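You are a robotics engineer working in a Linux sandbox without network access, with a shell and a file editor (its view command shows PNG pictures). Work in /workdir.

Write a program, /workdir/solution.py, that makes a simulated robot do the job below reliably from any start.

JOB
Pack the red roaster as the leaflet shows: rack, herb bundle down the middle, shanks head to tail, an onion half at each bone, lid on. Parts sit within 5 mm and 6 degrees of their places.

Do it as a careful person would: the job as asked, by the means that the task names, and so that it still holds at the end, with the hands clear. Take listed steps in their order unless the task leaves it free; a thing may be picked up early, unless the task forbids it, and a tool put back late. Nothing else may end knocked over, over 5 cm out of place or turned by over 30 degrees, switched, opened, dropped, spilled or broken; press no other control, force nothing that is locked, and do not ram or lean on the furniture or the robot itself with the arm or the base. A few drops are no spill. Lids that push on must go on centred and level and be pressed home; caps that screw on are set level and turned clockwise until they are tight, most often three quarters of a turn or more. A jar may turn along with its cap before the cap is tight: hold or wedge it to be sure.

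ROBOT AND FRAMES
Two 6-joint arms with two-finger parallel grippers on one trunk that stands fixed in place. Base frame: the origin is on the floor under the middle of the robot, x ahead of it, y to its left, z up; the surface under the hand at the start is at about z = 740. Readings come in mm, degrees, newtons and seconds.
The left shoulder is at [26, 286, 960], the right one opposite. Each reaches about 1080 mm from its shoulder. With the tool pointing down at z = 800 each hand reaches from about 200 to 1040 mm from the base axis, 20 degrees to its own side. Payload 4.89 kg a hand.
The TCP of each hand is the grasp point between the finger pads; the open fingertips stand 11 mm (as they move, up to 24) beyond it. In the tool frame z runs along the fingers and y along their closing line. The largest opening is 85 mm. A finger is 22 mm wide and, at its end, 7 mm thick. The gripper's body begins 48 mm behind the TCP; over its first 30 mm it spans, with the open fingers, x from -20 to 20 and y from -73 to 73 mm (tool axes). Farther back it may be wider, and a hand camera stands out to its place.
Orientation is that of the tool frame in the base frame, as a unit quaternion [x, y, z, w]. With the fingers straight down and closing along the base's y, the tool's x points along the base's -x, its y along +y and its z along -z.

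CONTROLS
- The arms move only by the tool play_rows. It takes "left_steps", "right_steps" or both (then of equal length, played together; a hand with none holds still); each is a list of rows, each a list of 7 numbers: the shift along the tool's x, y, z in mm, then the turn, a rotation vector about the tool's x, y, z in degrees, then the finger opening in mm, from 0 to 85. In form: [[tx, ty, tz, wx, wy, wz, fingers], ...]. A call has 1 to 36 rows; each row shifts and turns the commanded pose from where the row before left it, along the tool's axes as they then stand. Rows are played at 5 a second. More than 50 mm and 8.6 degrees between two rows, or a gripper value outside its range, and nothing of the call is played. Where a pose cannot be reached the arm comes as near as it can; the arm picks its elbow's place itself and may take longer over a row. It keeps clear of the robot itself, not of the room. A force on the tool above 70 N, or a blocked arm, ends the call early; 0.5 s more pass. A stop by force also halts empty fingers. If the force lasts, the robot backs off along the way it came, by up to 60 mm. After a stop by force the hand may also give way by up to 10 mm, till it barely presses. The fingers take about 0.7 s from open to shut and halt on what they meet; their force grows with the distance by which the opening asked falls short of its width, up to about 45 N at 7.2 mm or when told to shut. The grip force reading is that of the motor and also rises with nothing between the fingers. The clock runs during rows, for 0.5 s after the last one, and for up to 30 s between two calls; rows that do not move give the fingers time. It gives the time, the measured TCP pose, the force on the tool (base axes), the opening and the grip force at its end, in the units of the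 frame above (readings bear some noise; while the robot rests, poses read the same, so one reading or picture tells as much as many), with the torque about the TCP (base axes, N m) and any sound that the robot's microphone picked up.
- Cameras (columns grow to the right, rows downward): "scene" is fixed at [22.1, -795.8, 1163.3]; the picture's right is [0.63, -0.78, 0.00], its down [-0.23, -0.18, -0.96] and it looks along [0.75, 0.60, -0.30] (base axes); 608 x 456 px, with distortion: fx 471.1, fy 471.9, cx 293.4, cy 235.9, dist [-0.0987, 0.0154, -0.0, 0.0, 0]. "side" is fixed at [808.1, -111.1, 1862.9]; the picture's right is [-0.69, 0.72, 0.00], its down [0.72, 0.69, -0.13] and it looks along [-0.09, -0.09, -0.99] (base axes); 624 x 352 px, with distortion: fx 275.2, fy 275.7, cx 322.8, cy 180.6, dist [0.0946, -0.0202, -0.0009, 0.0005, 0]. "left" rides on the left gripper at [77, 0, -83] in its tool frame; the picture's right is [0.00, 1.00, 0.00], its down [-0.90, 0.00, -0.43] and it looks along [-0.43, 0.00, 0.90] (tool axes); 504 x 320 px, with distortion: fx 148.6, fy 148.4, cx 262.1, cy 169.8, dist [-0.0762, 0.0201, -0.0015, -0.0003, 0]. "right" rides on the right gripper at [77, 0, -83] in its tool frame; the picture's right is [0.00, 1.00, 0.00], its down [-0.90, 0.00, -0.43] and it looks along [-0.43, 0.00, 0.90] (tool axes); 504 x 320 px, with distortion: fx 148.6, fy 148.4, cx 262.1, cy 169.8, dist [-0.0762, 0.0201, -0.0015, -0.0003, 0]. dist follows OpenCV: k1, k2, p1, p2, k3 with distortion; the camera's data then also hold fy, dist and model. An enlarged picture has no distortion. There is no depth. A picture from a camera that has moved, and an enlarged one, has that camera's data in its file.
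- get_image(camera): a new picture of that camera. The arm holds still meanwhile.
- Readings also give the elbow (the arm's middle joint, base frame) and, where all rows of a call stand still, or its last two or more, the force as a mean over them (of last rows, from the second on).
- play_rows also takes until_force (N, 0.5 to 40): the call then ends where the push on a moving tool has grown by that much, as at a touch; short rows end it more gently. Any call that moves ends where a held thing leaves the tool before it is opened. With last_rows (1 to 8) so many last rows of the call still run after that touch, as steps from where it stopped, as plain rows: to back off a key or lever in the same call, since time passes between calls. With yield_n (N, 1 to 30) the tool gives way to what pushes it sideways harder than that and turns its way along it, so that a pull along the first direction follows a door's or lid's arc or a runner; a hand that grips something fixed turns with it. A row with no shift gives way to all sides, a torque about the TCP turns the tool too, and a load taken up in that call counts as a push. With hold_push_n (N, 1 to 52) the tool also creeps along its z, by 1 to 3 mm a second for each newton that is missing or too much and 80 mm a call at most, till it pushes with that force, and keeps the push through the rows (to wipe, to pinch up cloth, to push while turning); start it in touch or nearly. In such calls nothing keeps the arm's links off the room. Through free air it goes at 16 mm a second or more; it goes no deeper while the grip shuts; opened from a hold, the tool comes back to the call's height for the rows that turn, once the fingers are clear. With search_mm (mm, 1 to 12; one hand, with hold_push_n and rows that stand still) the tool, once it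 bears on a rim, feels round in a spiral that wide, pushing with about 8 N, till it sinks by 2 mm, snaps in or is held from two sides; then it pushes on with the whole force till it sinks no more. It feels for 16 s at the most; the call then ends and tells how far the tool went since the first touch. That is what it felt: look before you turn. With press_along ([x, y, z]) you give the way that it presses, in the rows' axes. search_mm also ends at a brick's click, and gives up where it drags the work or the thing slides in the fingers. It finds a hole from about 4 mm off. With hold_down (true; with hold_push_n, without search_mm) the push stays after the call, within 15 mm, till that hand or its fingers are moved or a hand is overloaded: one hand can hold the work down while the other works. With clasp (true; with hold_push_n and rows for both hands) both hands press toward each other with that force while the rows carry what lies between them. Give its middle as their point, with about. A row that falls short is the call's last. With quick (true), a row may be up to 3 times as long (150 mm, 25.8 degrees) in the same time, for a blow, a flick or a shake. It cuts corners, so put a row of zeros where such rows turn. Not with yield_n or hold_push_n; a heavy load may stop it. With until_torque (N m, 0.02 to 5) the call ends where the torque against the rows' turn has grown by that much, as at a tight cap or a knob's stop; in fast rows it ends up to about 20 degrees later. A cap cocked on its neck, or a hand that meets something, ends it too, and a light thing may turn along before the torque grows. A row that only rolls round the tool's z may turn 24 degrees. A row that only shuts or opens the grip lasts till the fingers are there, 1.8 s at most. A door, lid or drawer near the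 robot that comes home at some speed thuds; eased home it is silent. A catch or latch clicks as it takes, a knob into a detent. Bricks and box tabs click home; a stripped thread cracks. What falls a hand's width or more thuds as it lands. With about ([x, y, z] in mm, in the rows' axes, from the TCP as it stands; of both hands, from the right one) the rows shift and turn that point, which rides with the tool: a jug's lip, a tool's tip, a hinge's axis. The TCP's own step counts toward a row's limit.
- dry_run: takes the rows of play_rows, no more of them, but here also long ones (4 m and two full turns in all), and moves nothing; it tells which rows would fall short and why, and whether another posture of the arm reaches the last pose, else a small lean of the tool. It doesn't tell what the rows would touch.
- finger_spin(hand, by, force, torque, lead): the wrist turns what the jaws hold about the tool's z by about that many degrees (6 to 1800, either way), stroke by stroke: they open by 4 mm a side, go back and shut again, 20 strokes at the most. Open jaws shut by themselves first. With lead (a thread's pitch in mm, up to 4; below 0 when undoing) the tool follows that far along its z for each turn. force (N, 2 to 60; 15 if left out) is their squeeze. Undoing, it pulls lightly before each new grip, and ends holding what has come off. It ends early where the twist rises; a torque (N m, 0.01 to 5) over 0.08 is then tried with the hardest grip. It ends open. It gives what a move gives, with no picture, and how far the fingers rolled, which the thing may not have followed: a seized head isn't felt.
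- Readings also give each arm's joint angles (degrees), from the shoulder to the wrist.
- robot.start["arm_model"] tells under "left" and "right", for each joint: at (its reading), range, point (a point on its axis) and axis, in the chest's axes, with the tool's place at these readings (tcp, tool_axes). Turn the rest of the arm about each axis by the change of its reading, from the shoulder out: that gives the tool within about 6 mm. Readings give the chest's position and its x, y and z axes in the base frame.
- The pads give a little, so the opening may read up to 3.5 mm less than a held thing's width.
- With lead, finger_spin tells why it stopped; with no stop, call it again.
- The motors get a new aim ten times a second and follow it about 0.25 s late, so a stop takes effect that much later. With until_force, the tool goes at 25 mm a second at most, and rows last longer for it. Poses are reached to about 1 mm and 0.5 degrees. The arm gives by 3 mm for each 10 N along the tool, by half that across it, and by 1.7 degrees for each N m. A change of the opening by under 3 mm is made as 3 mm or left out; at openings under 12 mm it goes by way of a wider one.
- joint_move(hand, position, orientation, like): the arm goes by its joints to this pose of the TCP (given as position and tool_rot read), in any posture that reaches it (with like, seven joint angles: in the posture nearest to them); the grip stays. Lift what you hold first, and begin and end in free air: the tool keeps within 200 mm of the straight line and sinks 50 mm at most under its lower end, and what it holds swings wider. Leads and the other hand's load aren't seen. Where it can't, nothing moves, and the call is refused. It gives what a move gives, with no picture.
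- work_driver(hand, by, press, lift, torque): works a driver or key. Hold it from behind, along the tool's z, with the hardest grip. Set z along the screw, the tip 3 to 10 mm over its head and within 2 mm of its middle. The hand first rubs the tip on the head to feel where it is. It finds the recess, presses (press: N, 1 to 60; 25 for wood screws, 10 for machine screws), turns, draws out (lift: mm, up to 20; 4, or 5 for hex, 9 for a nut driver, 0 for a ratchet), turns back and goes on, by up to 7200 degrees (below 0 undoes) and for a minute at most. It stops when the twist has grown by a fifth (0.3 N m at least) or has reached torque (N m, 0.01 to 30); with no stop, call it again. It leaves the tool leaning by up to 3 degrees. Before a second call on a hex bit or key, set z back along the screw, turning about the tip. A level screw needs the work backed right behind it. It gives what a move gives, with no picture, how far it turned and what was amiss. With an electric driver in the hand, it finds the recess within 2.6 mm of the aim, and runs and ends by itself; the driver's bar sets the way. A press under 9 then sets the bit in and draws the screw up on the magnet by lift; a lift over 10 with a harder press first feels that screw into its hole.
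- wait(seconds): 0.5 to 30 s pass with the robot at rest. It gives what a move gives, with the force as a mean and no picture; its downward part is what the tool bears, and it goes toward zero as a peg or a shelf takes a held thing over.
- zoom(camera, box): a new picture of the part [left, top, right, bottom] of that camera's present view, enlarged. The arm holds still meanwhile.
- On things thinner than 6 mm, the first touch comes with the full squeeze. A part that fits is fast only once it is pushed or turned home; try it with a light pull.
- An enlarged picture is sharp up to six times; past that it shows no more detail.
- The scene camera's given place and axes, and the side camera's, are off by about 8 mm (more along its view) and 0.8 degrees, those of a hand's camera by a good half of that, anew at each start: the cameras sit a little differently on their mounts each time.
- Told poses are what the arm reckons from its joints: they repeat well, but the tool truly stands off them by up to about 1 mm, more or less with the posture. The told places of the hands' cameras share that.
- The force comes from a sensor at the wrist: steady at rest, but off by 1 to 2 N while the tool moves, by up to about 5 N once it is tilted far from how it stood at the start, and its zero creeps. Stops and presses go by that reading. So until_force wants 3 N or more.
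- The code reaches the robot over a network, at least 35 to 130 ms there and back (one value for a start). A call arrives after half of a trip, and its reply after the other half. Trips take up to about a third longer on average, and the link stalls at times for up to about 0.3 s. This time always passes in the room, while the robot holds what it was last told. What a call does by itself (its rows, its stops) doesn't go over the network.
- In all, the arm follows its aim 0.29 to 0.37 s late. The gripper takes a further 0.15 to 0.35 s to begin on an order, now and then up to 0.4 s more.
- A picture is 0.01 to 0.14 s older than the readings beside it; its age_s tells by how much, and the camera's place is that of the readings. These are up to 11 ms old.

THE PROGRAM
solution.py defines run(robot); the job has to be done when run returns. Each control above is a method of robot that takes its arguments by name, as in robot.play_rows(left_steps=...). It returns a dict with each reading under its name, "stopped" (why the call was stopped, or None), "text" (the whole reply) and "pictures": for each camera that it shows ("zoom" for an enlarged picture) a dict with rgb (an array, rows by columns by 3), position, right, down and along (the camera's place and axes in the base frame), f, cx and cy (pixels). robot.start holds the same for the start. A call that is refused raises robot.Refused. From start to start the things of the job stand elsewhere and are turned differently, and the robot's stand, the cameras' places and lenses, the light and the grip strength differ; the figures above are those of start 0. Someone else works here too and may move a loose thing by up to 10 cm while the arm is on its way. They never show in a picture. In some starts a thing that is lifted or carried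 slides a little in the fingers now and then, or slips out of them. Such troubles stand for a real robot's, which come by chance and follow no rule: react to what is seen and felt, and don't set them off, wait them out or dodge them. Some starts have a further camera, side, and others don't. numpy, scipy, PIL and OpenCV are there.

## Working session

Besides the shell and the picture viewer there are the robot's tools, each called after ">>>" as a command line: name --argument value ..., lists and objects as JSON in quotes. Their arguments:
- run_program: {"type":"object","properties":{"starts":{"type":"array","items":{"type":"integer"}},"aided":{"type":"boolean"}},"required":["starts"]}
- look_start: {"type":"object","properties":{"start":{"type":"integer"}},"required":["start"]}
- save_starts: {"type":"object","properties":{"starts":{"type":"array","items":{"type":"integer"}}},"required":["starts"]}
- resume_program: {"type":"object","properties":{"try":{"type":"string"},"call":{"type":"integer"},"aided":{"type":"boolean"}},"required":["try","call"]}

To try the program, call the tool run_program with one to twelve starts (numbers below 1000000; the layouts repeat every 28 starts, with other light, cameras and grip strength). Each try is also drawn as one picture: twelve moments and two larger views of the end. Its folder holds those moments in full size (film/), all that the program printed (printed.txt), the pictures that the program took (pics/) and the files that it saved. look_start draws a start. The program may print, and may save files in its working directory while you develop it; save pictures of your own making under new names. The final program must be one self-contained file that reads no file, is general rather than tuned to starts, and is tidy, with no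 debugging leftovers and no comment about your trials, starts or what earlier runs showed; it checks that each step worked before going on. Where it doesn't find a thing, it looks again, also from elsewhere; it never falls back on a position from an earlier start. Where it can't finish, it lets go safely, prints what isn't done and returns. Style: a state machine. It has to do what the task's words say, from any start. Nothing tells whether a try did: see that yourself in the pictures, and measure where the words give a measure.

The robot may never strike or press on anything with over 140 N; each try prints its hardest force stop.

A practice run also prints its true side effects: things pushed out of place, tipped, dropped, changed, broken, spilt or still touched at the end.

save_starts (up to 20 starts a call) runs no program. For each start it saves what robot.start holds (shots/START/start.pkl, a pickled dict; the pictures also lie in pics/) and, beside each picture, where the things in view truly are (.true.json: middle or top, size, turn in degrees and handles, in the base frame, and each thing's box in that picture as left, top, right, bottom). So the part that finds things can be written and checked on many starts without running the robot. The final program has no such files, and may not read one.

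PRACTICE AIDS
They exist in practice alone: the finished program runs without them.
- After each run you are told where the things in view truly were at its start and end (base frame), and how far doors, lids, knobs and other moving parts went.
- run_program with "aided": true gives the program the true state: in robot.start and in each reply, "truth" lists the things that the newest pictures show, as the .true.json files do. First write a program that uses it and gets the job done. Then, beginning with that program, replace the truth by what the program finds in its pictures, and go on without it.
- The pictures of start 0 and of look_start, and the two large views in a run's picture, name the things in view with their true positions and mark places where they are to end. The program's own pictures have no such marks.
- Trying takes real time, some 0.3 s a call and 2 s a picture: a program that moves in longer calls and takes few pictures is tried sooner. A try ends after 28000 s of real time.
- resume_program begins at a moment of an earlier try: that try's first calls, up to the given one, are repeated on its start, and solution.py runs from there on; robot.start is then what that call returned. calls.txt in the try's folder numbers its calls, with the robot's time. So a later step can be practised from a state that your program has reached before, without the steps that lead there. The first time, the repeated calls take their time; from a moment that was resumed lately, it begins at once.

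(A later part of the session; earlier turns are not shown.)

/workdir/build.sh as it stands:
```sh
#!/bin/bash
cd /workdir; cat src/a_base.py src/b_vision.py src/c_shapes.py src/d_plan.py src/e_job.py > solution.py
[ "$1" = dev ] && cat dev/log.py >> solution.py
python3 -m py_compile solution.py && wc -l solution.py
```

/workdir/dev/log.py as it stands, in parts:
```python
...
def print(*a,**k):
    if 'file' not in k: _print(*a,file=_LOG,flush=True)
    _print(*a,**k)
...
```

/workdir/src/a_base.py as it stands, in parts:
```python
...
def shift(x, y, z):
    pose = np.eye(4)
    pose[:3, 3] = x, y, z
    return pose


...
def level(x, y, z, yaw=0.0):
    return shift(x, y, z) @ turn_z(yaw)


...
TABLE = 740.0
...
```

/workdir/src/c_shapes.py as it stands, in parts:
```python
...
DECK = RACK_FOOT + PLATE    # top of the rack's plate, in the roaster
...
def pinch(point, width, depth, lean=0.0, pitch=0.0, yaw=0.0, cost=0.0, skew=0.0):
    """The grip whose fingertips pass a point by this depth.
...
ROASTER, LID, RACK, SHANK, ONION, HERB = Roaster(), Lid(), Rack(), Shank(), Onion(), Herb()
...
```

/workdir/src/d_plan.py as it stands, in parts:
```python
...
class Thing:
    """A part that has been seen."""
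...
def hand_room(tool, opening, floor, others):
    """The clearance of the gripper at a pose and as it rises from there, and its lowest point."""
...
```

View /workdir/runs/021_start76/film.png

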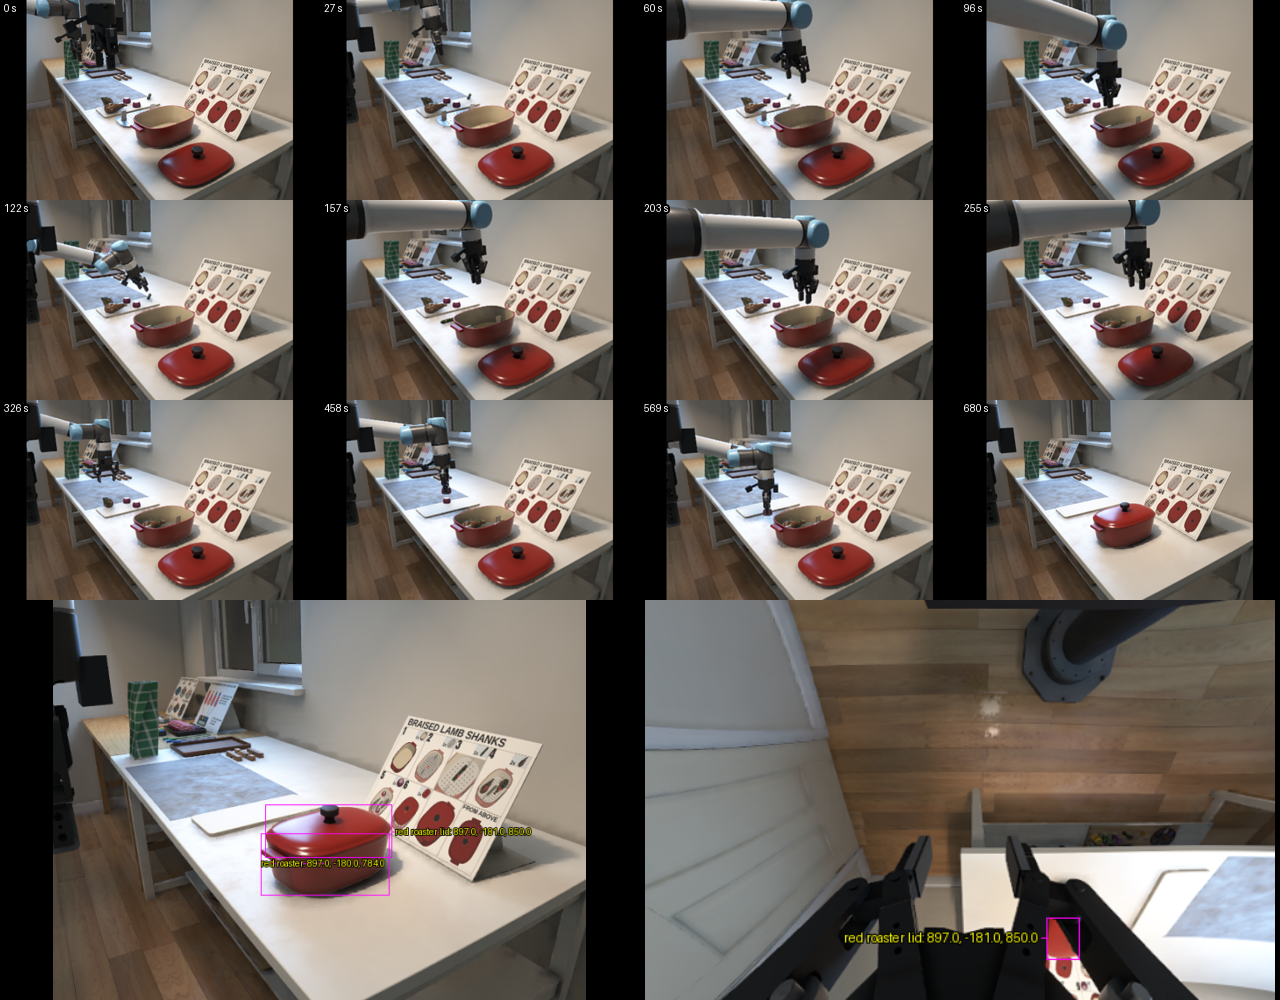

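```bash
cd /workdir && ./build.sh && cp solution.py dev/solution_021.py; grep -h "plan hold" runs/021_start64/log.txt | tail -9 | cut -c1-170; grep -A14 "^GRASP t=.* call 221 " runs/021_start64/log.txt | cut -c1-200; echo; for s in 76 77 81; do grep -m1 -A22 "^GRASP" runs/021_start$s/log.txt | cut -c1-220 | grep -v "^INSP\|^CHOO\|^MEAS"; echo; done
```

```text
1608 solution.py
   plan hold (4.0,-2.1,15.4 y180.0 p-0.0 r-12.5) w46.1 goal (779.2,-316.3,779.2 y178.2 p-0.0 r0.0) margins 8 2 room 12.0/1.1
   plan hold (-2.6,0.0,23.2 y0.0 p-5.0 r0.0) w42.5 goal (823.5,-238.6,767.2 y48.2 p0.0 r0.0) margins 8 2 room 12.0/1.7
   plan hold (-1.1,2.0,22.8 y0.7 p-10.0 r-4.1) w42.5 goal (681.4,-310.3,767.2 y-131.7 p-0.0 r-0.0) margins 8 2 room 12.0/2.2
   plan hold (-1.1,2.0,22.8 y0.7 p-10.0 r-4.1) w42.5 goal (681.3,-310.2,767.2 y-131.7 p-0.0 r-0.0) margins 8 2 room 12.0/2.2
   plan hold (-1.1,2.0,22.8 y0.7 p-10.0 r-4.1) w42.5 goal (681.3,-310.3,767.2 y-131.8 p-0.0 r-0.0) margins 8 2 room 12.0/2.2
   plan hold (-1.1,2.0,22.8 y0.7 p-10.0 r-4.1) w42.5 goal (681.4,-310.2,767.2 y-131.7 p-0.0 r-0.0) margins 8 2 room 12.0/2.2
   plan hold (-1.1,2.0,22.8 y0.7 p-10.0 r-4.1) w42.5 goal (681.2,-310.4,767.2 y-131.7 p-0.0 r-0.0) margins 8 2 room 12.0/2.2
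   plan hold (-1.1,2.0,22.8 y0.7 p-10.0 r-4.1) w42.5 goal (681.3,-310.3,767.2 y-131.7 p-0.0 r-0.0) margins 8 2 room 12.0/2.2
   plan hold (-0.0,0.0,57.0 y0.0 p-0.0 r0.0) w37.5 goal (752.6,-274.7,820.0 y-1.7 p0.0 r-0.0) margins 8 8 room 12.0/12.0
GRASP t=482 call 221 pic 65 onion half right
    #223 r 16 rows ask 58.5 -> [788.3, 169.2, 846.8] F [-0.3, 0.1, 0.7] w 58.3 f 0.0 
   fit1 onion half pic 65 share 0.90 delta [ 0.2  0.2  0.2  0.1 -0.1 -0. ]  ERR(-0.4,1.2,0.2 y0.0 t0) guess  ERR(-0.4,0.9,0.0 y0.0 t0)
    #225 r 24 rows ask 58.5 -> [800.0, 170.7, 787.8] F [-1.1, 0.8, 1.4] w 58.3 f 0.0 
    #226 r 3 rows ask 36.0 -> [800.1, 170.9, 788.6] F [-0.7, 0.3, 3.7] w 42.0 f 26.9 
CARRY t=497 call 226 pic 66 onion half right
    #227 r 7 rows ask 36.0 -> [799.9, 170.8, 830.6] F [0.1, 0.3, 0.4] w 34.8 f 0.0 stopped in row 3 (right hand): the held thing left the tool; the commanded pose is now the
    SLIP after 1.2s moved [-0.2 -0.1 42. ] carry
Setback: stopped in row 3 (right hand): the held thing left the tool; the commanded pose is now the measured one
RECOVER t=498 call 227 pic 66 onion half right
    #228 r 3 rows ask 40.8 -> [799.9, 170.9, 830.9] F [-0.6, 0.4, 0.0] w 40.8 f 0.0 
TAKE_STOCK t=503 call 230 pic 66 onion half right
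   scan [802. 170.] 240 right 5s ['onion half ERR(-0.7,-0.4,-1.2 y0.0 t0)']
   stock roaster (752.5,-274.4,740.0 y-1.7 p0.0 r-0.0)
   stock lid (760.2,-482.1,737.7 y0.1 p0.5 r-1.1)

GRASP t=65 call 41 pic 19 rack right
    #43 r 16 rows ask 20.0 -> [805.8, 25.3, 849.2] F [0.0, -0.3, -0.6] w 19.5 f 0.1 
   fit1 rack pic 19 share 0.60 delta [-0.2 -0.3  0.   0.  -0.   0. ]  ERR(0.2,-0.0,0.1 y-0.2 t0) guess  ERR(0.3,0.3,0.0 y-0.2 t0)
    #45 r 24 rows ask 20.0 -> [805.6, 25.4, 788.5] F [-0.1, -0.4, -0.3] w 19.5 f 0.2 
    #46 r 3 rows ask 0.0 -> [805.6, 25.4, 788.5] F [-0.6, -0.6, 0.4] w 3.9 f 18.3 
CARRY t=78 call 46 pic 20 rack right
   fit1 rack pic 20 share 0.27 delta [-1.9  0.  -0.6  0.  -2.  -0.2]  ERR(-1.0,-0.2,25.9 y-0.2 t8) guess  ERR(0.9,-0.0,26.5 y-0.1 t8)
SET_DOWN t=82 call 49 pic 21 rack right
    #51 r 36 rows ask 0.0 -> [818.2, -187.1, 830.5] F [-0.4, -0.3, 2.1] w 0.0 f 11.1 stopped in row 30 (right hand): the force on the tool changed by as much as was asked; the
Setback: the rack has left the hand
RECOVER t=90 call 51 pic 21 rack right
    #52 r 3 rows ask 20.0 -> [818.2, -187.0, 831.5] F [0.6, -0.1, -0.2] w 20.0 f 0.1 
TAKE_STOCK t=96 call 54 pic 21 rack right
   scan [ 898. -181.] 240 right 5s ['rack ERR(0.3,-0.8,-1.4 y-0.1 t0)']
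   stock shank (820.0,151.2,777.2 y2.3 p-0.0 r-3.0)
   stock shank (812.8,277.5,776.0 y94.3 p0.9 r2.0)
   stock onion half (924.7,246.0,764.6 y-0.0 p-2.0 r0.4)
   stock onion half (942.0,156.4,764.5 y0.0 p-2.0 r-0.6)
   stock herb bundle (1077.0,248.1,757.4 y50.1 p2.8 r0.0)
   stock roaster (896.9,-180.3,740.0 y4.8 p-0.0 r0.0)
   stock lid (869.3,-409.6,737.2 y2.6 p0.4 r0.8)
   stock rack (894.3,-180.8,751.8 y4.9 p0.1 r-0.1)

GRASP t=97 call 57 pic 27 rack right
    #59 r 15 rows ask 20.0 -> [681.2, 63.3, 849.6] F [-0.3, 0.5, 0.6] w 19.5 f 0.1 
   fit1 rack pic 27 share 0.70 delta [ 0.2  0.1  0.   0.  -0.   0. ]  ERR(-0.1,0.1,0.0 y0.2 t0) guess  ERR(-0.3,-0.0,-0.0 y0.2 t0)
    #61 r 25 rows ask 20.0 -> [682.0, 63.8, 789.1] F [-0.2, 0.3, 0.1] w 19.5 f 0.2 
    #62 r 3 rows ask 0.0 -> [681.8, 63.7, 789.2] F [0.2, 0.6, -0.3] w 4.0 f 40.0 
CARRY t=112 call 62 pic 28 rack right
   fit1 rack pic 28 share 0.53 delta [ 0.2 -0.1 -0.1  0.  -0.   0.2]  ERR(-0.3,-0.6,0.6 y0.3 t0) guess  ERR(-0.5,-0.5,0.6 y0.1 t0)
SET_DOWN t=116 call 65 pic 29 rack right
    #67 r 36 rows ask 0.0 -> [682.2, -120.6, 805.6] F [0.1, 0.8, -2.2] w 4.0 f 40.1 
    #68 r 2 rows ask 0.0 -> [682.0, -120.6, 799.8] F [-0.5, 0.3, -1.8] w 4.0 f 40.6 
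    #69 r 24 rows ask 0.0 -> [683.1, -119.2, 793.4] F [-0.3, 0.0, -1.6] w 4.0 f 39.8 stopped in row 15 (right hand): the force on the tool changed by as much as was asked; the
   rests 0.1 over; off [-0.5 -0.2 -0.1 -0.  -0.2 -0. ]  ERR(-0.6,-0.8,0.5 y0.2 t0)
    #70 r 3 rows ask 21.0 -> [683.3, -119.2, 793.6] F [-0.3, 0.4, 0.1] w 20.8 f 0.1 
   let go at (761.4,-120.8,753.7 y-0.8 p-0.2 r0.0)  ERR(-0.6,-0.8,0.5 y0.2 t0)
   refit rack True level (761.3,-121.0,753.2 y-1.0 p0.0 r0.0)  ERR(-0.7,-1.0,-0.0 y-0.0 t0) share 1.00 free (761.3,-121.0,753.1 y-1.0 p0.0 r0.1) flat 1.00
   roaster (760.9,-120.8,740.0 y-0.9 p0.0 r0.0)  ERR(-0.1,-0.8,-0.0 y0.1 t0) filled ['rack']
   in: rack (0.4,-0.2,13.2 y-0.1 p-0.0 r-0.0) TRUE (1.0,0.0,13.2 y0.0 p-0.0 r0.0) t0
   refit herb bundle True level (929.4,232.3,749.0 y100.4 p-0.0 r-0.0)  ERR(-0.6,1.3,0.0 y-0.6 t60) share 0.94 free (929.3,232.3,749.4 y100.5 p-0.3 r-0.0) flat 0.94
MAKE_PLAN t=148 call 81 pic 33 herb bundle left
   plan hold (-0.0,0.0,19.3 y0.0 p-0.0 r0.0) w19.5 goal (690.8,68.4,749.0 y0.0 p-0.0 r0.0) margins 8 8 room 12.0/12.0

GRASP t=65 call 41 pic 19 rack right
    #43 r 15 rows ask 20.0 -> [751.7, 63.0, 849.3] F [0.7, 0.5, 0.1] w 19.6 f 0.0 
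   fit1 rack pic 19 share 0.74 delta [ 0.3 -0.4 -0.1  0.   0.   0. ]  ERR(0.9,1.7,-0.1 y-0.8 t0) guess  ERR(0.7,2.1,-0.0 y-0.8 t0)
    #45 r 24 rows ask 20.0 -> [751.6, 63.1, 789.1] F [0.6, 0.4, 0.3] w 19.6 f 0.1 
    #46 r 3 rows ask 0.0 -> [751.6, 63.0, 789.1] F [-0.8, 0.1, 0.6] w 4.0 f 30.3 
CARRY t=78 call 46 pic 20 rack right
   fit1 rack pic 20 share 0.00 delta [ 0.  0.  0.  0. -0. -0.]  ERR(1.0,0.7,0.5 y-0.1 t0) guess  ERR(1.0,0.7,0.5 y-0.1 t0)
SET_DOWN t=82 call 49 pic 21 rack right
    #51 r 36 rows ask 0.0 -> [777.7, -124.0, 804.9] F [0.5, 0.5, -2.3] w 4.0 f 30.8 
    #52 r 2 rows ask 0.0 -> [777.5, -124.0, 799.0] F [0.7, 0.2, -2.1] w 4.0 f 30.9 
    #53 r 23 rows ask 0.0 -> [778.4, -123.8, 793.3] F [0.3, -0.2, -1.5] w 4.0 f 30.6 stopped in row 15 (right hand): the force on the tool changed by as much as was asked; the
   rests 0.2 over; off [-0.4  0.3 -0.2 -0.   0.  -0. ]  ERR(1.5,0.4,0.2 y-0.3 t0)
    #54 r 3 rows ask 21.0 -> [778.4, -123.8, 793.5] F [0.1, 0.0, 0.4] w 20.9 f 0.1 
   let go at (858.5,-125.6,753.4 y-1.3 p0.0 r0.0)  ERR(1.5,0.4,0.2 y-0.3 t0)
   refit rack True level (858.5,-124.3,753.2 y-1.6 p0.0 r-0.0)  ERR(1.5,1.7,-0.0 y-0.6 t0) share 1.00 free (858.5,-124.3,752.0 y-1.6 p-0.1 r-0.1) flat 1.00
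   roaster (858.0,-125.9,740.0 y-1.3 p-0.0 r-0.0)  ERR(1.0,1.1,-0.0 y-0.3 t0) filled ['rack']
   in: rack (0.4,1.6,13.2 y-0.2 p0.0 r0.0) TRUE (-0.0,1.0,13.2 y0.0 p-0.0 r0.0) t0
   refit herb bundle True NOTLEVEL (1022.2,233.6,756.5 y149.8 p-12.0 r-1.1)  ERR(0.2,-0.4,-0.5 y-1.2 t15) share 0.92 free (1022.2,233.6,756.5 y149.8 p-12.0 r-1.1)
MAKE_PLAN t=114 call 65 pic 25 herb bundle left
   plan hold (-12.2,0.0,21.1 y0.0 p-30.0 r0.0) w19.5 goal (788.9,59.1,749.0 y0.0 p-0.0 r0.0) margins 8 8 room 12.0/12.0
```

```bash
cd /workdir && awk '/call 122 /,/call 163 /' runs/021_start61/log.txt | cut -c1-220 | head -60
```

```text
CHOOSE t=252 call 122 pic 41 herb bundle left
MEASURE t=252 call 122 pic 41 herb bundle left
   refit herb bundle True level (719.6,66.8,749.0 y148.1 p-0.0 r0.0)  ERR(0.6,-1.2,0.0 y0.1 t0) share 0.94 free (719.6,66.7,749.6 y148.1 p-0.2 r0.0) flat 0.92
MAKE_PLAN t=261 call 127 pic 43 herb bundle right
   plan hold (-0.0,0.0,19.3 y0.0 p-0.0 r0.0) w19.5 goal (788.3,-135.8,762.2 y-0.5 p0.0 r0.0) margins 8 8 room 12.0/12.0
GRASP t=261 call 127 pic 43 herb bundle right
    #129 r 21 rows ask 35.5 -> [719.4, 67.5, 827.4] F [-0.2, -0.2, 0.0] w 36.0 f 0.0 
   fit1 herb bundle pic 43 share 0.95 delta [ 0.2 -0.1  0.3 -0.  -0.   0. ]  ERR(0.7,-1.4,0.3 y0.1 t0) guess  ERR(0.6,-1.2,0.0 y0.1 t0)
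    #131 r 24 rows ask 35.5 -> [719.5, 68.0, 767.7] F [-0.7, -0.5, -0.1] w 36.0 f 0.0 
    #132 r 3 rows ask 14.5 -> [719.5, 68.0, 767.8] F [-0.2, -0.5, 0.1] w 14.8 f 0.0 
Setback: the fingers have not closed on the herb bundle as they should
RECOVER t=278 call 132 pic 44 herb bundle right
    #133 r 3 rows ask 20.8 -> [719.5, 68.0, 767.8] F [-0.3, -0.8, 0.1] w 20.8 f 0.0 
TAKE_STOCK t=283 call 135 pic 44 herb bundle right
   stock shank (673.4,210.9,778.9 y-15.2 p-0.5 r-2.0)
   stock shank (677.0,317.2,778.3 y-176.5 p-0.6 r7.0)
   stock onion half (873.6,318.3,765.5 y-0.0 p-0.9 r0.4)
   stock onion half (887.3,158.9,759.6 y-0.1 p-0.3 r17.1)
   stock roaster (788.3,-135.8,740.0 y-0.5 p0.0 r0.0)
   stock lid (779.2,-341.2,738.7 y2.0 p0.7 r1.0)
   stock rack (788.8,-135.4,753.2 y179.6 p0.0 r-0.0)
   stock herb bundle (719.6,66.8,749.0 y148.1 p-0.0 r0.0)
INSPECT t=283 call 135 pic 44 herb bundle right
   refit rack True level (788.9,-135.7,753.2 y179.6 p0.0 r-0.0)  ERR(-0.1,-1.7,0.0 y-0.4 t0) share 1.00 free (788.9,-135.7,753.4 y179.6 p0.1 r-0.1) flat 1.00
   roaster (788.4,-136.1,740.0 y-0.5 p0.0 r0.0)  ERR(0.4,-1.1,-0.0 y-0.5 t0) filled ['rack']
   in: rack (0.5,0.4,13.2 y-179.9 p0.0 r0.0) TRUE (1.0,1.0,13.2 y180.0 p-0.0 r0.0) t0
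CHOOSE t=286 call 139 pic 46 herb bundle right
MEASURE t=286 call 139 pic 46 herb bundle right
   refit herb bundle True level (750.8,51.3,749.0 y155.4 p0.0 r-0.0)  ERR(-18.2,7.3,0.0 y0.4 t0) share 0.61 free (750.2,51.5,749.6 y155.4 p-0.4 r0.0) flat 0.60
MAKE_PLAN t=290 call 143 pic 48 herb bundle right
   plan hold (12.0,0.0,19.3 y0.0 p-0.0 r0.0) w19.5 goal (788.4,-136.1,762.2 y-0.5 p0.0 r0.0) margins 3 8 room 12.0/12.0
GRASP t=290 call 143 pic 48 herb bundle right
    #145 r 21 rows ask 25.5 -> [761.3, 46.1, 829.7] F [0.3, -0.3, -0.1] w 26.0 f 0.0 
   fit1 herb bundle pic 48 share 0.59 delta [-1.5  0.2  0.1 -0.  -0.  -0.2]  ERR(-19.5,8.1,0.1 y0.2 t0) guess  ERR(-18.2,7.3,0.0 y0.4 t0)
    #147 r 25 rows ask 25.5 -> [761.5, 46.2, 767.5] F [0.4, -0.1, -0.2] w 26.0 f 0.1 
    #148 r 3 rows ask 14.5 -> [761.6, 46.2, 767.7] F [0.2, -0.6, 0.0] w 19.2 f 14.7 
CARRY t=306 call 148 pic 49 herb bundle right
   fit1 herb bundle pic 49 share 0.57 delta [ 1.7 -0.1 -0.2 -0.   0.7 -0.6]  ERR(-18.4,-0.5,-0.0 y-1.0 t1) guess  ERR(-20.1,-0.4,0.2 y-0.5 t1)
   fit1 roaster pic 50 share 0.98 delta [-0.4  0.2  0.  -0.  -0.   0.1]  ERR(-0.0,-0.9,0.0 y-0.4 t0) guess  ERR(0.4,-1.1,0.0 y-0.5 t0)
   fit1 roaster pic 50 share 0.98 delta [-1.   1.6  0.  -0.  -0.  -0.4]  ERR(-0.0,-0.9,0.0 y-0.4 t0) guess  ERR(1.0,-2.5,0.0 y0.0 t0)
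   fit1 roaster pic 50 share 0.00 delta [-1.2  7.3  0.   0.   0.   1.4]  ERR(-16.2,110.2,0.0 y17.4 t0) guess  ERR(-13.0,103.5,0.0 y16.0 t0)
SET_DOWN t=310 call 152 pic 51 herb bundle right
    #154 r 36 rows ask 14.5 -> [800.8, -135.8, 805.3] F [0.1, -0.1, -0.8] w 19.2 f 14.2 
    #155 r 6 rows ask 14.5 -> [800.4, -136.1, 787.8] F [-0.1, 0.1, 0.0] w 19.2 f 14.1 
    #156 r 24 rows ask 14.5 -> [800.4, -135.9, 780.7] F [-0.1, 0.0, 0.9] w 19.2 f 14.5 stopped in row 14 (right hand): the force on the tool changed by as much as was asked; the
   rests -0.2 over; off [-0.   0.3  0.2  0.3 -0.   0.1]  ERR(-19.6,0.1,0.0 y-0.6 t1)
    #157 r 3 rows ask 36.2 -> [800.4, -135.9, 780.7] F [0.1, -0.2, 0.2] w 36.0 f 0.0 
   let go at (788.4,-135.9,762.0 y-0.6 p-0.0 r-0.3)  ERR(-19.6,0.1,0.0 y-0.6 t0)
INSPECT t=330 call 159 pic 51 herb bundle right
   refit herb bundle True level (808.8,-136.8,762.2 y-0.6 p0.0 r0.0)  ERR(0.8,-0.8,0.2 y-0.6 t0) share 0.96 free (809.0,-136.7,761.8 y-0.6 p1.9 r-0.0) flat 0.97
   roaster (788.3,-135.8,740.0 y-0.4 p0.0 r0.0)  ERR(0.3,-0.8,0.0 y-0.4 t0) filled ['rack']
   in: rack (0.5,0.4,13.2 y-179.9 p0.0 r0.0) TRUE (1.0,1.0,13.2 y180.0 p-0.0 r0.0) t0
   in: herb bundle (20.5,-0.8,22.2 y-0.1 p-0.0 r-0.0) TRUE (20.0,-1.0,22.0 y0.0 p-0.0 r0.0) t0
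CHOOSE t=334 call 163 pic 53 herb bundle right
```

```bash
cd /workdir && cat dev/show.py; python3 dev/show.py 021_start76:4,5,19,20 021_start81:19,20
```

```text
import sys,pickle,numpy as np,cv2
from PIL import Image
ims=[]
for a in sys.argv[1:]:
    d,idx=a.split(':');D=pickle.load(open('/workdir/runs/%s/data.pkl'%d,'rb'))
    for i in idx.split(','):
        im=np.array(D[int(i)]['picture']['rgb']).copy();im=cv2.resize(im,(630,400),interpolation=cv2.INTER_AREA)
        cv2.putText(im,'%s %s %s'%(d[4:],i,D[int(i)]['label']),(5,18),0,0.55,(255,255,0),2);ims.append(im)
c=2 if len(ims)<=4 else 3
while len(ims)%c: ims.append(ims[0]*0)
Image.fromarray(np.vstack([np.hstack(ims[i:i+c]) for i in range(0,len(ims),c)])).save('/workdir/pics/m.png')
```

View /workdir/pics/m.png

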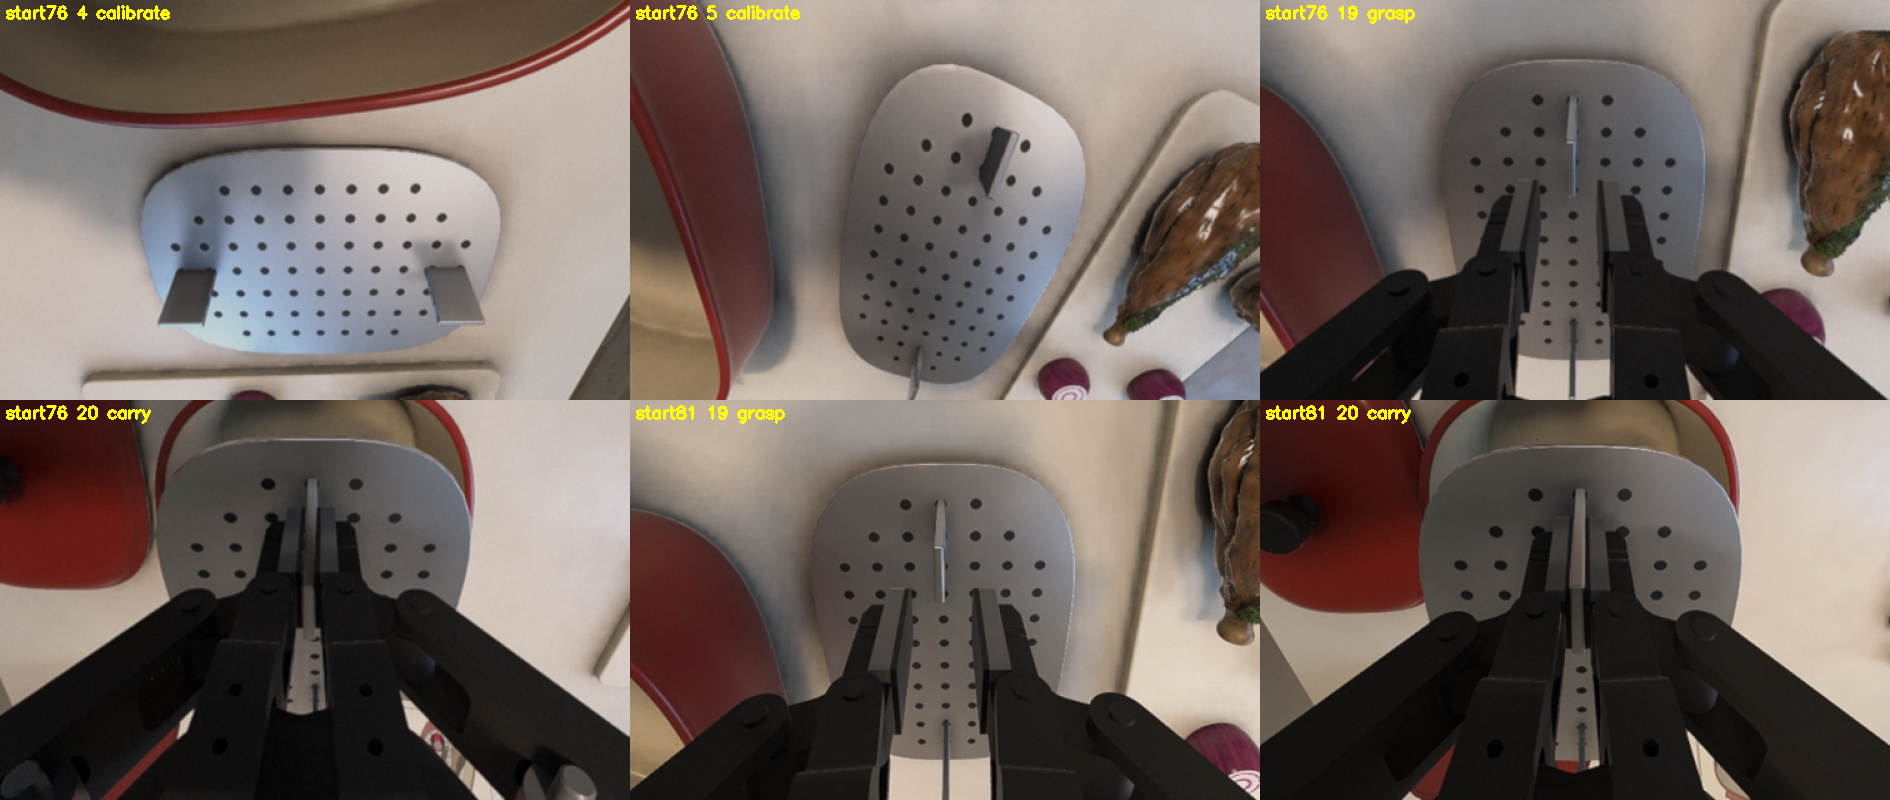

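```bash
cd /workdir && cat > dev/t22.py <<'E'
exec(open('/workdir/dev/off.py').read())
R=level(0,0,TABLE)
ro=Thing(ROASTER,R);P=R@shift(0,0,DECK)
for tip in(22,26,28,30,32,34,36):
    j=pinch((-79,0,tip),26,0,yaw=90).hold
    print(tip,[round(hand_room(P@j.tool,26+m,0,[ro])[0],1) for m in(0,4,8,12)])
others=[ro,Thing(RACK,P),Thing(HERB,R@shift(0,0,DECK+9)),Thing(SHANK,R@level(28,-41,DECK+26,180)),Thing(SHANK,R@level(-28,41,DECK+26,0))]
for h,w in((5,45.5),(8,45.5),(10,45),(12,44.3),(13,43.8),(15,42.5)):
    res=[]
    for pitch in range(-30,31,5):
      for along in(0,2,4,6,-2,-4):
       for lean in(0,-4,4,-8,8):
        j=pinch((along,0,-6),w,8-h,lean,pitch).hold
        for yaw in range(0,180,5):
          T=R@level(70,38,DECK+14,yaw)@j.tool
          r=hand_room(T,w+4,TABLE+DECK,others)[0]
          res.append((round(r,1),pitch,along,lean,yaw))
    res.sort(reverse=True);print(h,res[:4],[r for r in res if r[1:4]==(0,0,0)][:2],[r for r in res if r[2:4]==(0,0)][:2],flush=True)
E
time python3 dev/t22.py | sed 's/np.float64//g'; grep -h -A6 "plan hold.*w4[25]\.[05] " runs/021_*/log.txt runs/016_*/log.txt | grep "plan\|3 rows" | awk '/plan/{p=$3" "$5" "$6" "$7} /rows/{print p,$6,$(NF-2),$NF}' | sort | uniq | head -60
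```

```text
22 [(-1.4), (-0.9), (-1.9), (-1.0)]
26 [(-1.8), (-0.5), (-2.3), (-0.3)]
28 [(0.2), (-0.3), (-0.5), (-0.0)]
30 [(2.0), (1.2), (1.5), (0.7)]
32 [(3.4), (3.2), (3.2), (2.7)]
34 [(5.2), (5.2), (4.8), (4.7)]
36 [(7.1), (7.2), (6.6), (5.8)]
5 [((-0.2), -10, 2, -4, 55), ((-0.3), -10, 4, -4, 55), ((-0.5), -5, 0, -4, 55), ((-0.5), -15, 4, 0, 50)] [((-1.9), 0, 0, 0, 40), ((-1.9), 0, 0, 0, 25)] [((-1.2), -10, 0, 0, 50), ((-1.3), -10, 0, 0, 55)]
8 [((0.5), -10, 6, -8, 60), ((0.4), -10, 4, -4, 55), ((0.3), -10, 4, -8, 55), ((0.2), -5, 0, -4, 55)] [((-1.9), 0, 0, 0, 25), ((-1.9), 0, 0, 0, 20)] [((-0.9), -10, 0, 0, 55), ((-1.0), -15, 0, 0, 55)]
10 [((0.8), -5, 0, -4, 55), ((0.8), -15, 6, -4, 60), ((0.7), -10, 4, -8, 55), ((0.5), -10, 6, -8, 60)] [((-1.5), 0, 0, 0, 45), ((-1.5), 0, 0, 0, 30)] [((-0.9), -5, 0, 0, 45), ((-0.9), -10, 0, 0, 55)]
12 [((2.0), -10, 4, -4, 55), ((1.3), -10, 4, -8, 55), ((1.1), -5, 4, -8, 60), ((1.0), -5, 0, -4, 55)] [((-0.9), 0, 0, 0, 45), ((-1.8), 0, 0, 0, 15)] [((-0.1), -5, 0, 0, 50), ((-0.2), -5, 0, 0, 45)]
13 [((2.2), -10, 4, -4, 55), ((1.7), -10, 2, -4, 50), ((1.6), -15, 6, -4, 60), ((1.3), -10, 6, -4, 55)] [((-1.0), 0, 0, 0, 45), ((-1.8), 0, 0, 0, 15)] [((0.8), -5, 0, 0, 50), ((0.0), -5, 0, 0, 45)]
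15 [((3.1), -10, 4, -4, 55), ((3.0), -10, 2, -4, 50), ((2.5), -10, 6, -4, 55), ((2.2), -10, 4, -4, 50)] [((-1.4), 0, 0, 0, 35), ((-1.6), 0, 0, 0, 25)] [((1.7), -5, 0, 0, 50), ((1.0), -5, 0, 0, 45)]
(-0.0,0.0,12.9 p-0.0 r0.0) w45.5 39.0 45.5 11.8
(-0.0,0.0,12.9 p-0.0 r0.0) w45.5 39.0 45.6 22.4
(-0.0,0.0,12.9 p-0.0 r0.0) w45.5 43.5 45.2 5.0
(-0.0,0.0,12.9 p-0.0 r0.0) w45.5 43.5 45.6 5.2
(-0.0,0.0,12.9 p-0.0 r0.0) w45.5 43.5 45.6 5.9
(-0.0,0.0,12.9 p-0.0 r0.0) w45.5 46.5 46.4 0.0
(-0.0,0.0,12.9 p-0.0 r0.0) w45.5 46.5 46.4 0.1
(-0.0,0.0,12.9 p-0.0 r0.0) w45.5 46.5 47.2 0.0
(-1.1,2.0,22.8 p-10.0 r-4.1) w42.5 36.0 40.4 22.0
(-1.1,2.0,22.8 p-10.0 r-4.1) w42.5 36.0 40.8 21.4
(-1.1,2.0,22.8 p-10.0 r-4.1) w42.5 36.0 40.8 24.9
(-1.1,2.0,22.8 p-10.0 r-4.1) w42.5 36.0 41.2 26.0
(-1.1,2.0,22.8 p-10.0 r-4.1) w42.5 36.0 41.5 25.4
(-1.1,2.0,22.8 p-10.0 r-4.1) w42.5 36.0 42.0 26.9
(-1.1,2.0,22.8 p-10.0 r-4.1) w42.5 36.0 42.4 29.4
(-1.1,2.0,22.8 p-10.0 r-4.1) w42.5 36.0 43.2 32.9
(-1.1,2.0,22.8 p-10.0 r-4.1) w42.5 36.0 43.7 16.1
(-1.1,2.0,22.8 p-10.0 r-4.1) w42.5 40.5 41.6 3.3
(-1.1,2.0,22.8 p-10.0 r-4.1) w42.5 40.5 42.8 8.2
(-1.1,2.0,22.8 p-10.0 r-4.1) w42.5 43.5 43.2 0.0
(-1.1,2.0,22.8 p-10.0 r-4.1) w42.5 43.5 43.7 0.0
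(-1.1,2.0,22.8 p10.0 r4.1) w42.5 40.5 43.2 8.4
(-1.1,2.0,22.8 p10.0 r4.1) w42.5 43.5 43.6 0.0
(-1.6,0.0,12.8 p-5.0 r0.0) w45.5 39.0 45.5 12.4
(-1.6,0.0,12.8 p-5.0 r0.0) w45.5 39.0 45.6 22.6
(-1.6,0.0,12.8 p-5.0 r0.0) w45.5 43.5 45.2 4.4
(-1.6,0.0,12.8 p-5.0 r0.0) w45.5 46.5 46.4 0.2
(-2.6,-0.0,23.2 p5.0 r-0.0) w42.5 36.0 40.3 19.2
(-2.6,-0.0,23.2 p5.0 r-0.0) w42.5 36.0 40.3 21.2
(-2.6,-0.0,23.2 p5.0 r-0.0) w42.5 36.0 41.2 15.8
(-2.6,-0.0,23.2 p5.0 r-0.0) w42.5 36.0 41.6 12.0
(-2.6,-0.0,23.2 p5.0 r-0.0) w42.5 40.5 40.3 0.0
(-2.6,-0.0,23.2 p5.0 r-0.0) w42.5 40.5 40.8 0.1
(-2.6,-0.0,23.2 p5.0 r-0.0) w42.5 40.5 41.2 1.2
(-2.6,-0.0,23.2 p5.0 r-0.0) w42.5 43.5 43.3 0.0
(-2.6,-0.0,23.2 p5.0 r-0.0) w42.5 43.5 43.6 0.1
(-2.6,-0.0,23.2 p5.0 r-0.0) w42.5 43.5 44.0 0.1
(-2.6,0.0,23.2 p-5.0 r0.0) w42.5 36.0 40.8 21.3
(-2.6,0.0,23.2 p-5.0 r0.0) w42.5 36.0 42.0 21.9
(-2.6,0.0,23.2 p-5.0 r0.0) w42.5 36.0 42.0 25.5
(-2.6,0.0,23.2 p-5.0 r0.0) w42.5 36.0 42.8 26.1
(-2.6,0.0,23.2 p-5.0 r0.0) w42.5 40.5 40.8 0.3
(-2.6,0.0,23.2 p-5.0 r0.0) w42.5 40.5 43.6 11.6
(-2.6,0.0,23.2 p-5.0 r0.0) w42.5 43.5 43.6 0.0
(-2.6,0.0,23.2 p-5.0 r0.0) w42.5 43.5 44.0 0.1
(0.0,-0.0,12.9 p-0.0 r0.0) w45.5 39.0 45.1 26.1
(0.0,-0.0,12.9 p-0.0 r0.0) w45.5 39.0 45.2 31.8
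(0.0,-0.0,12.9 p-0.0 r0.0) w45.5 39.0 45.5 32.6
(0.0,-0.0,12.9 p-0.0 r0.0) w45.5 43.5 45.2 6.6
(0.0,-0.0,12.9 p-0.0 r0.0) w45.5 46.5 47.2 0.0
real	0m29.120s
user	0m29.195s
sys	0m0.052s
```

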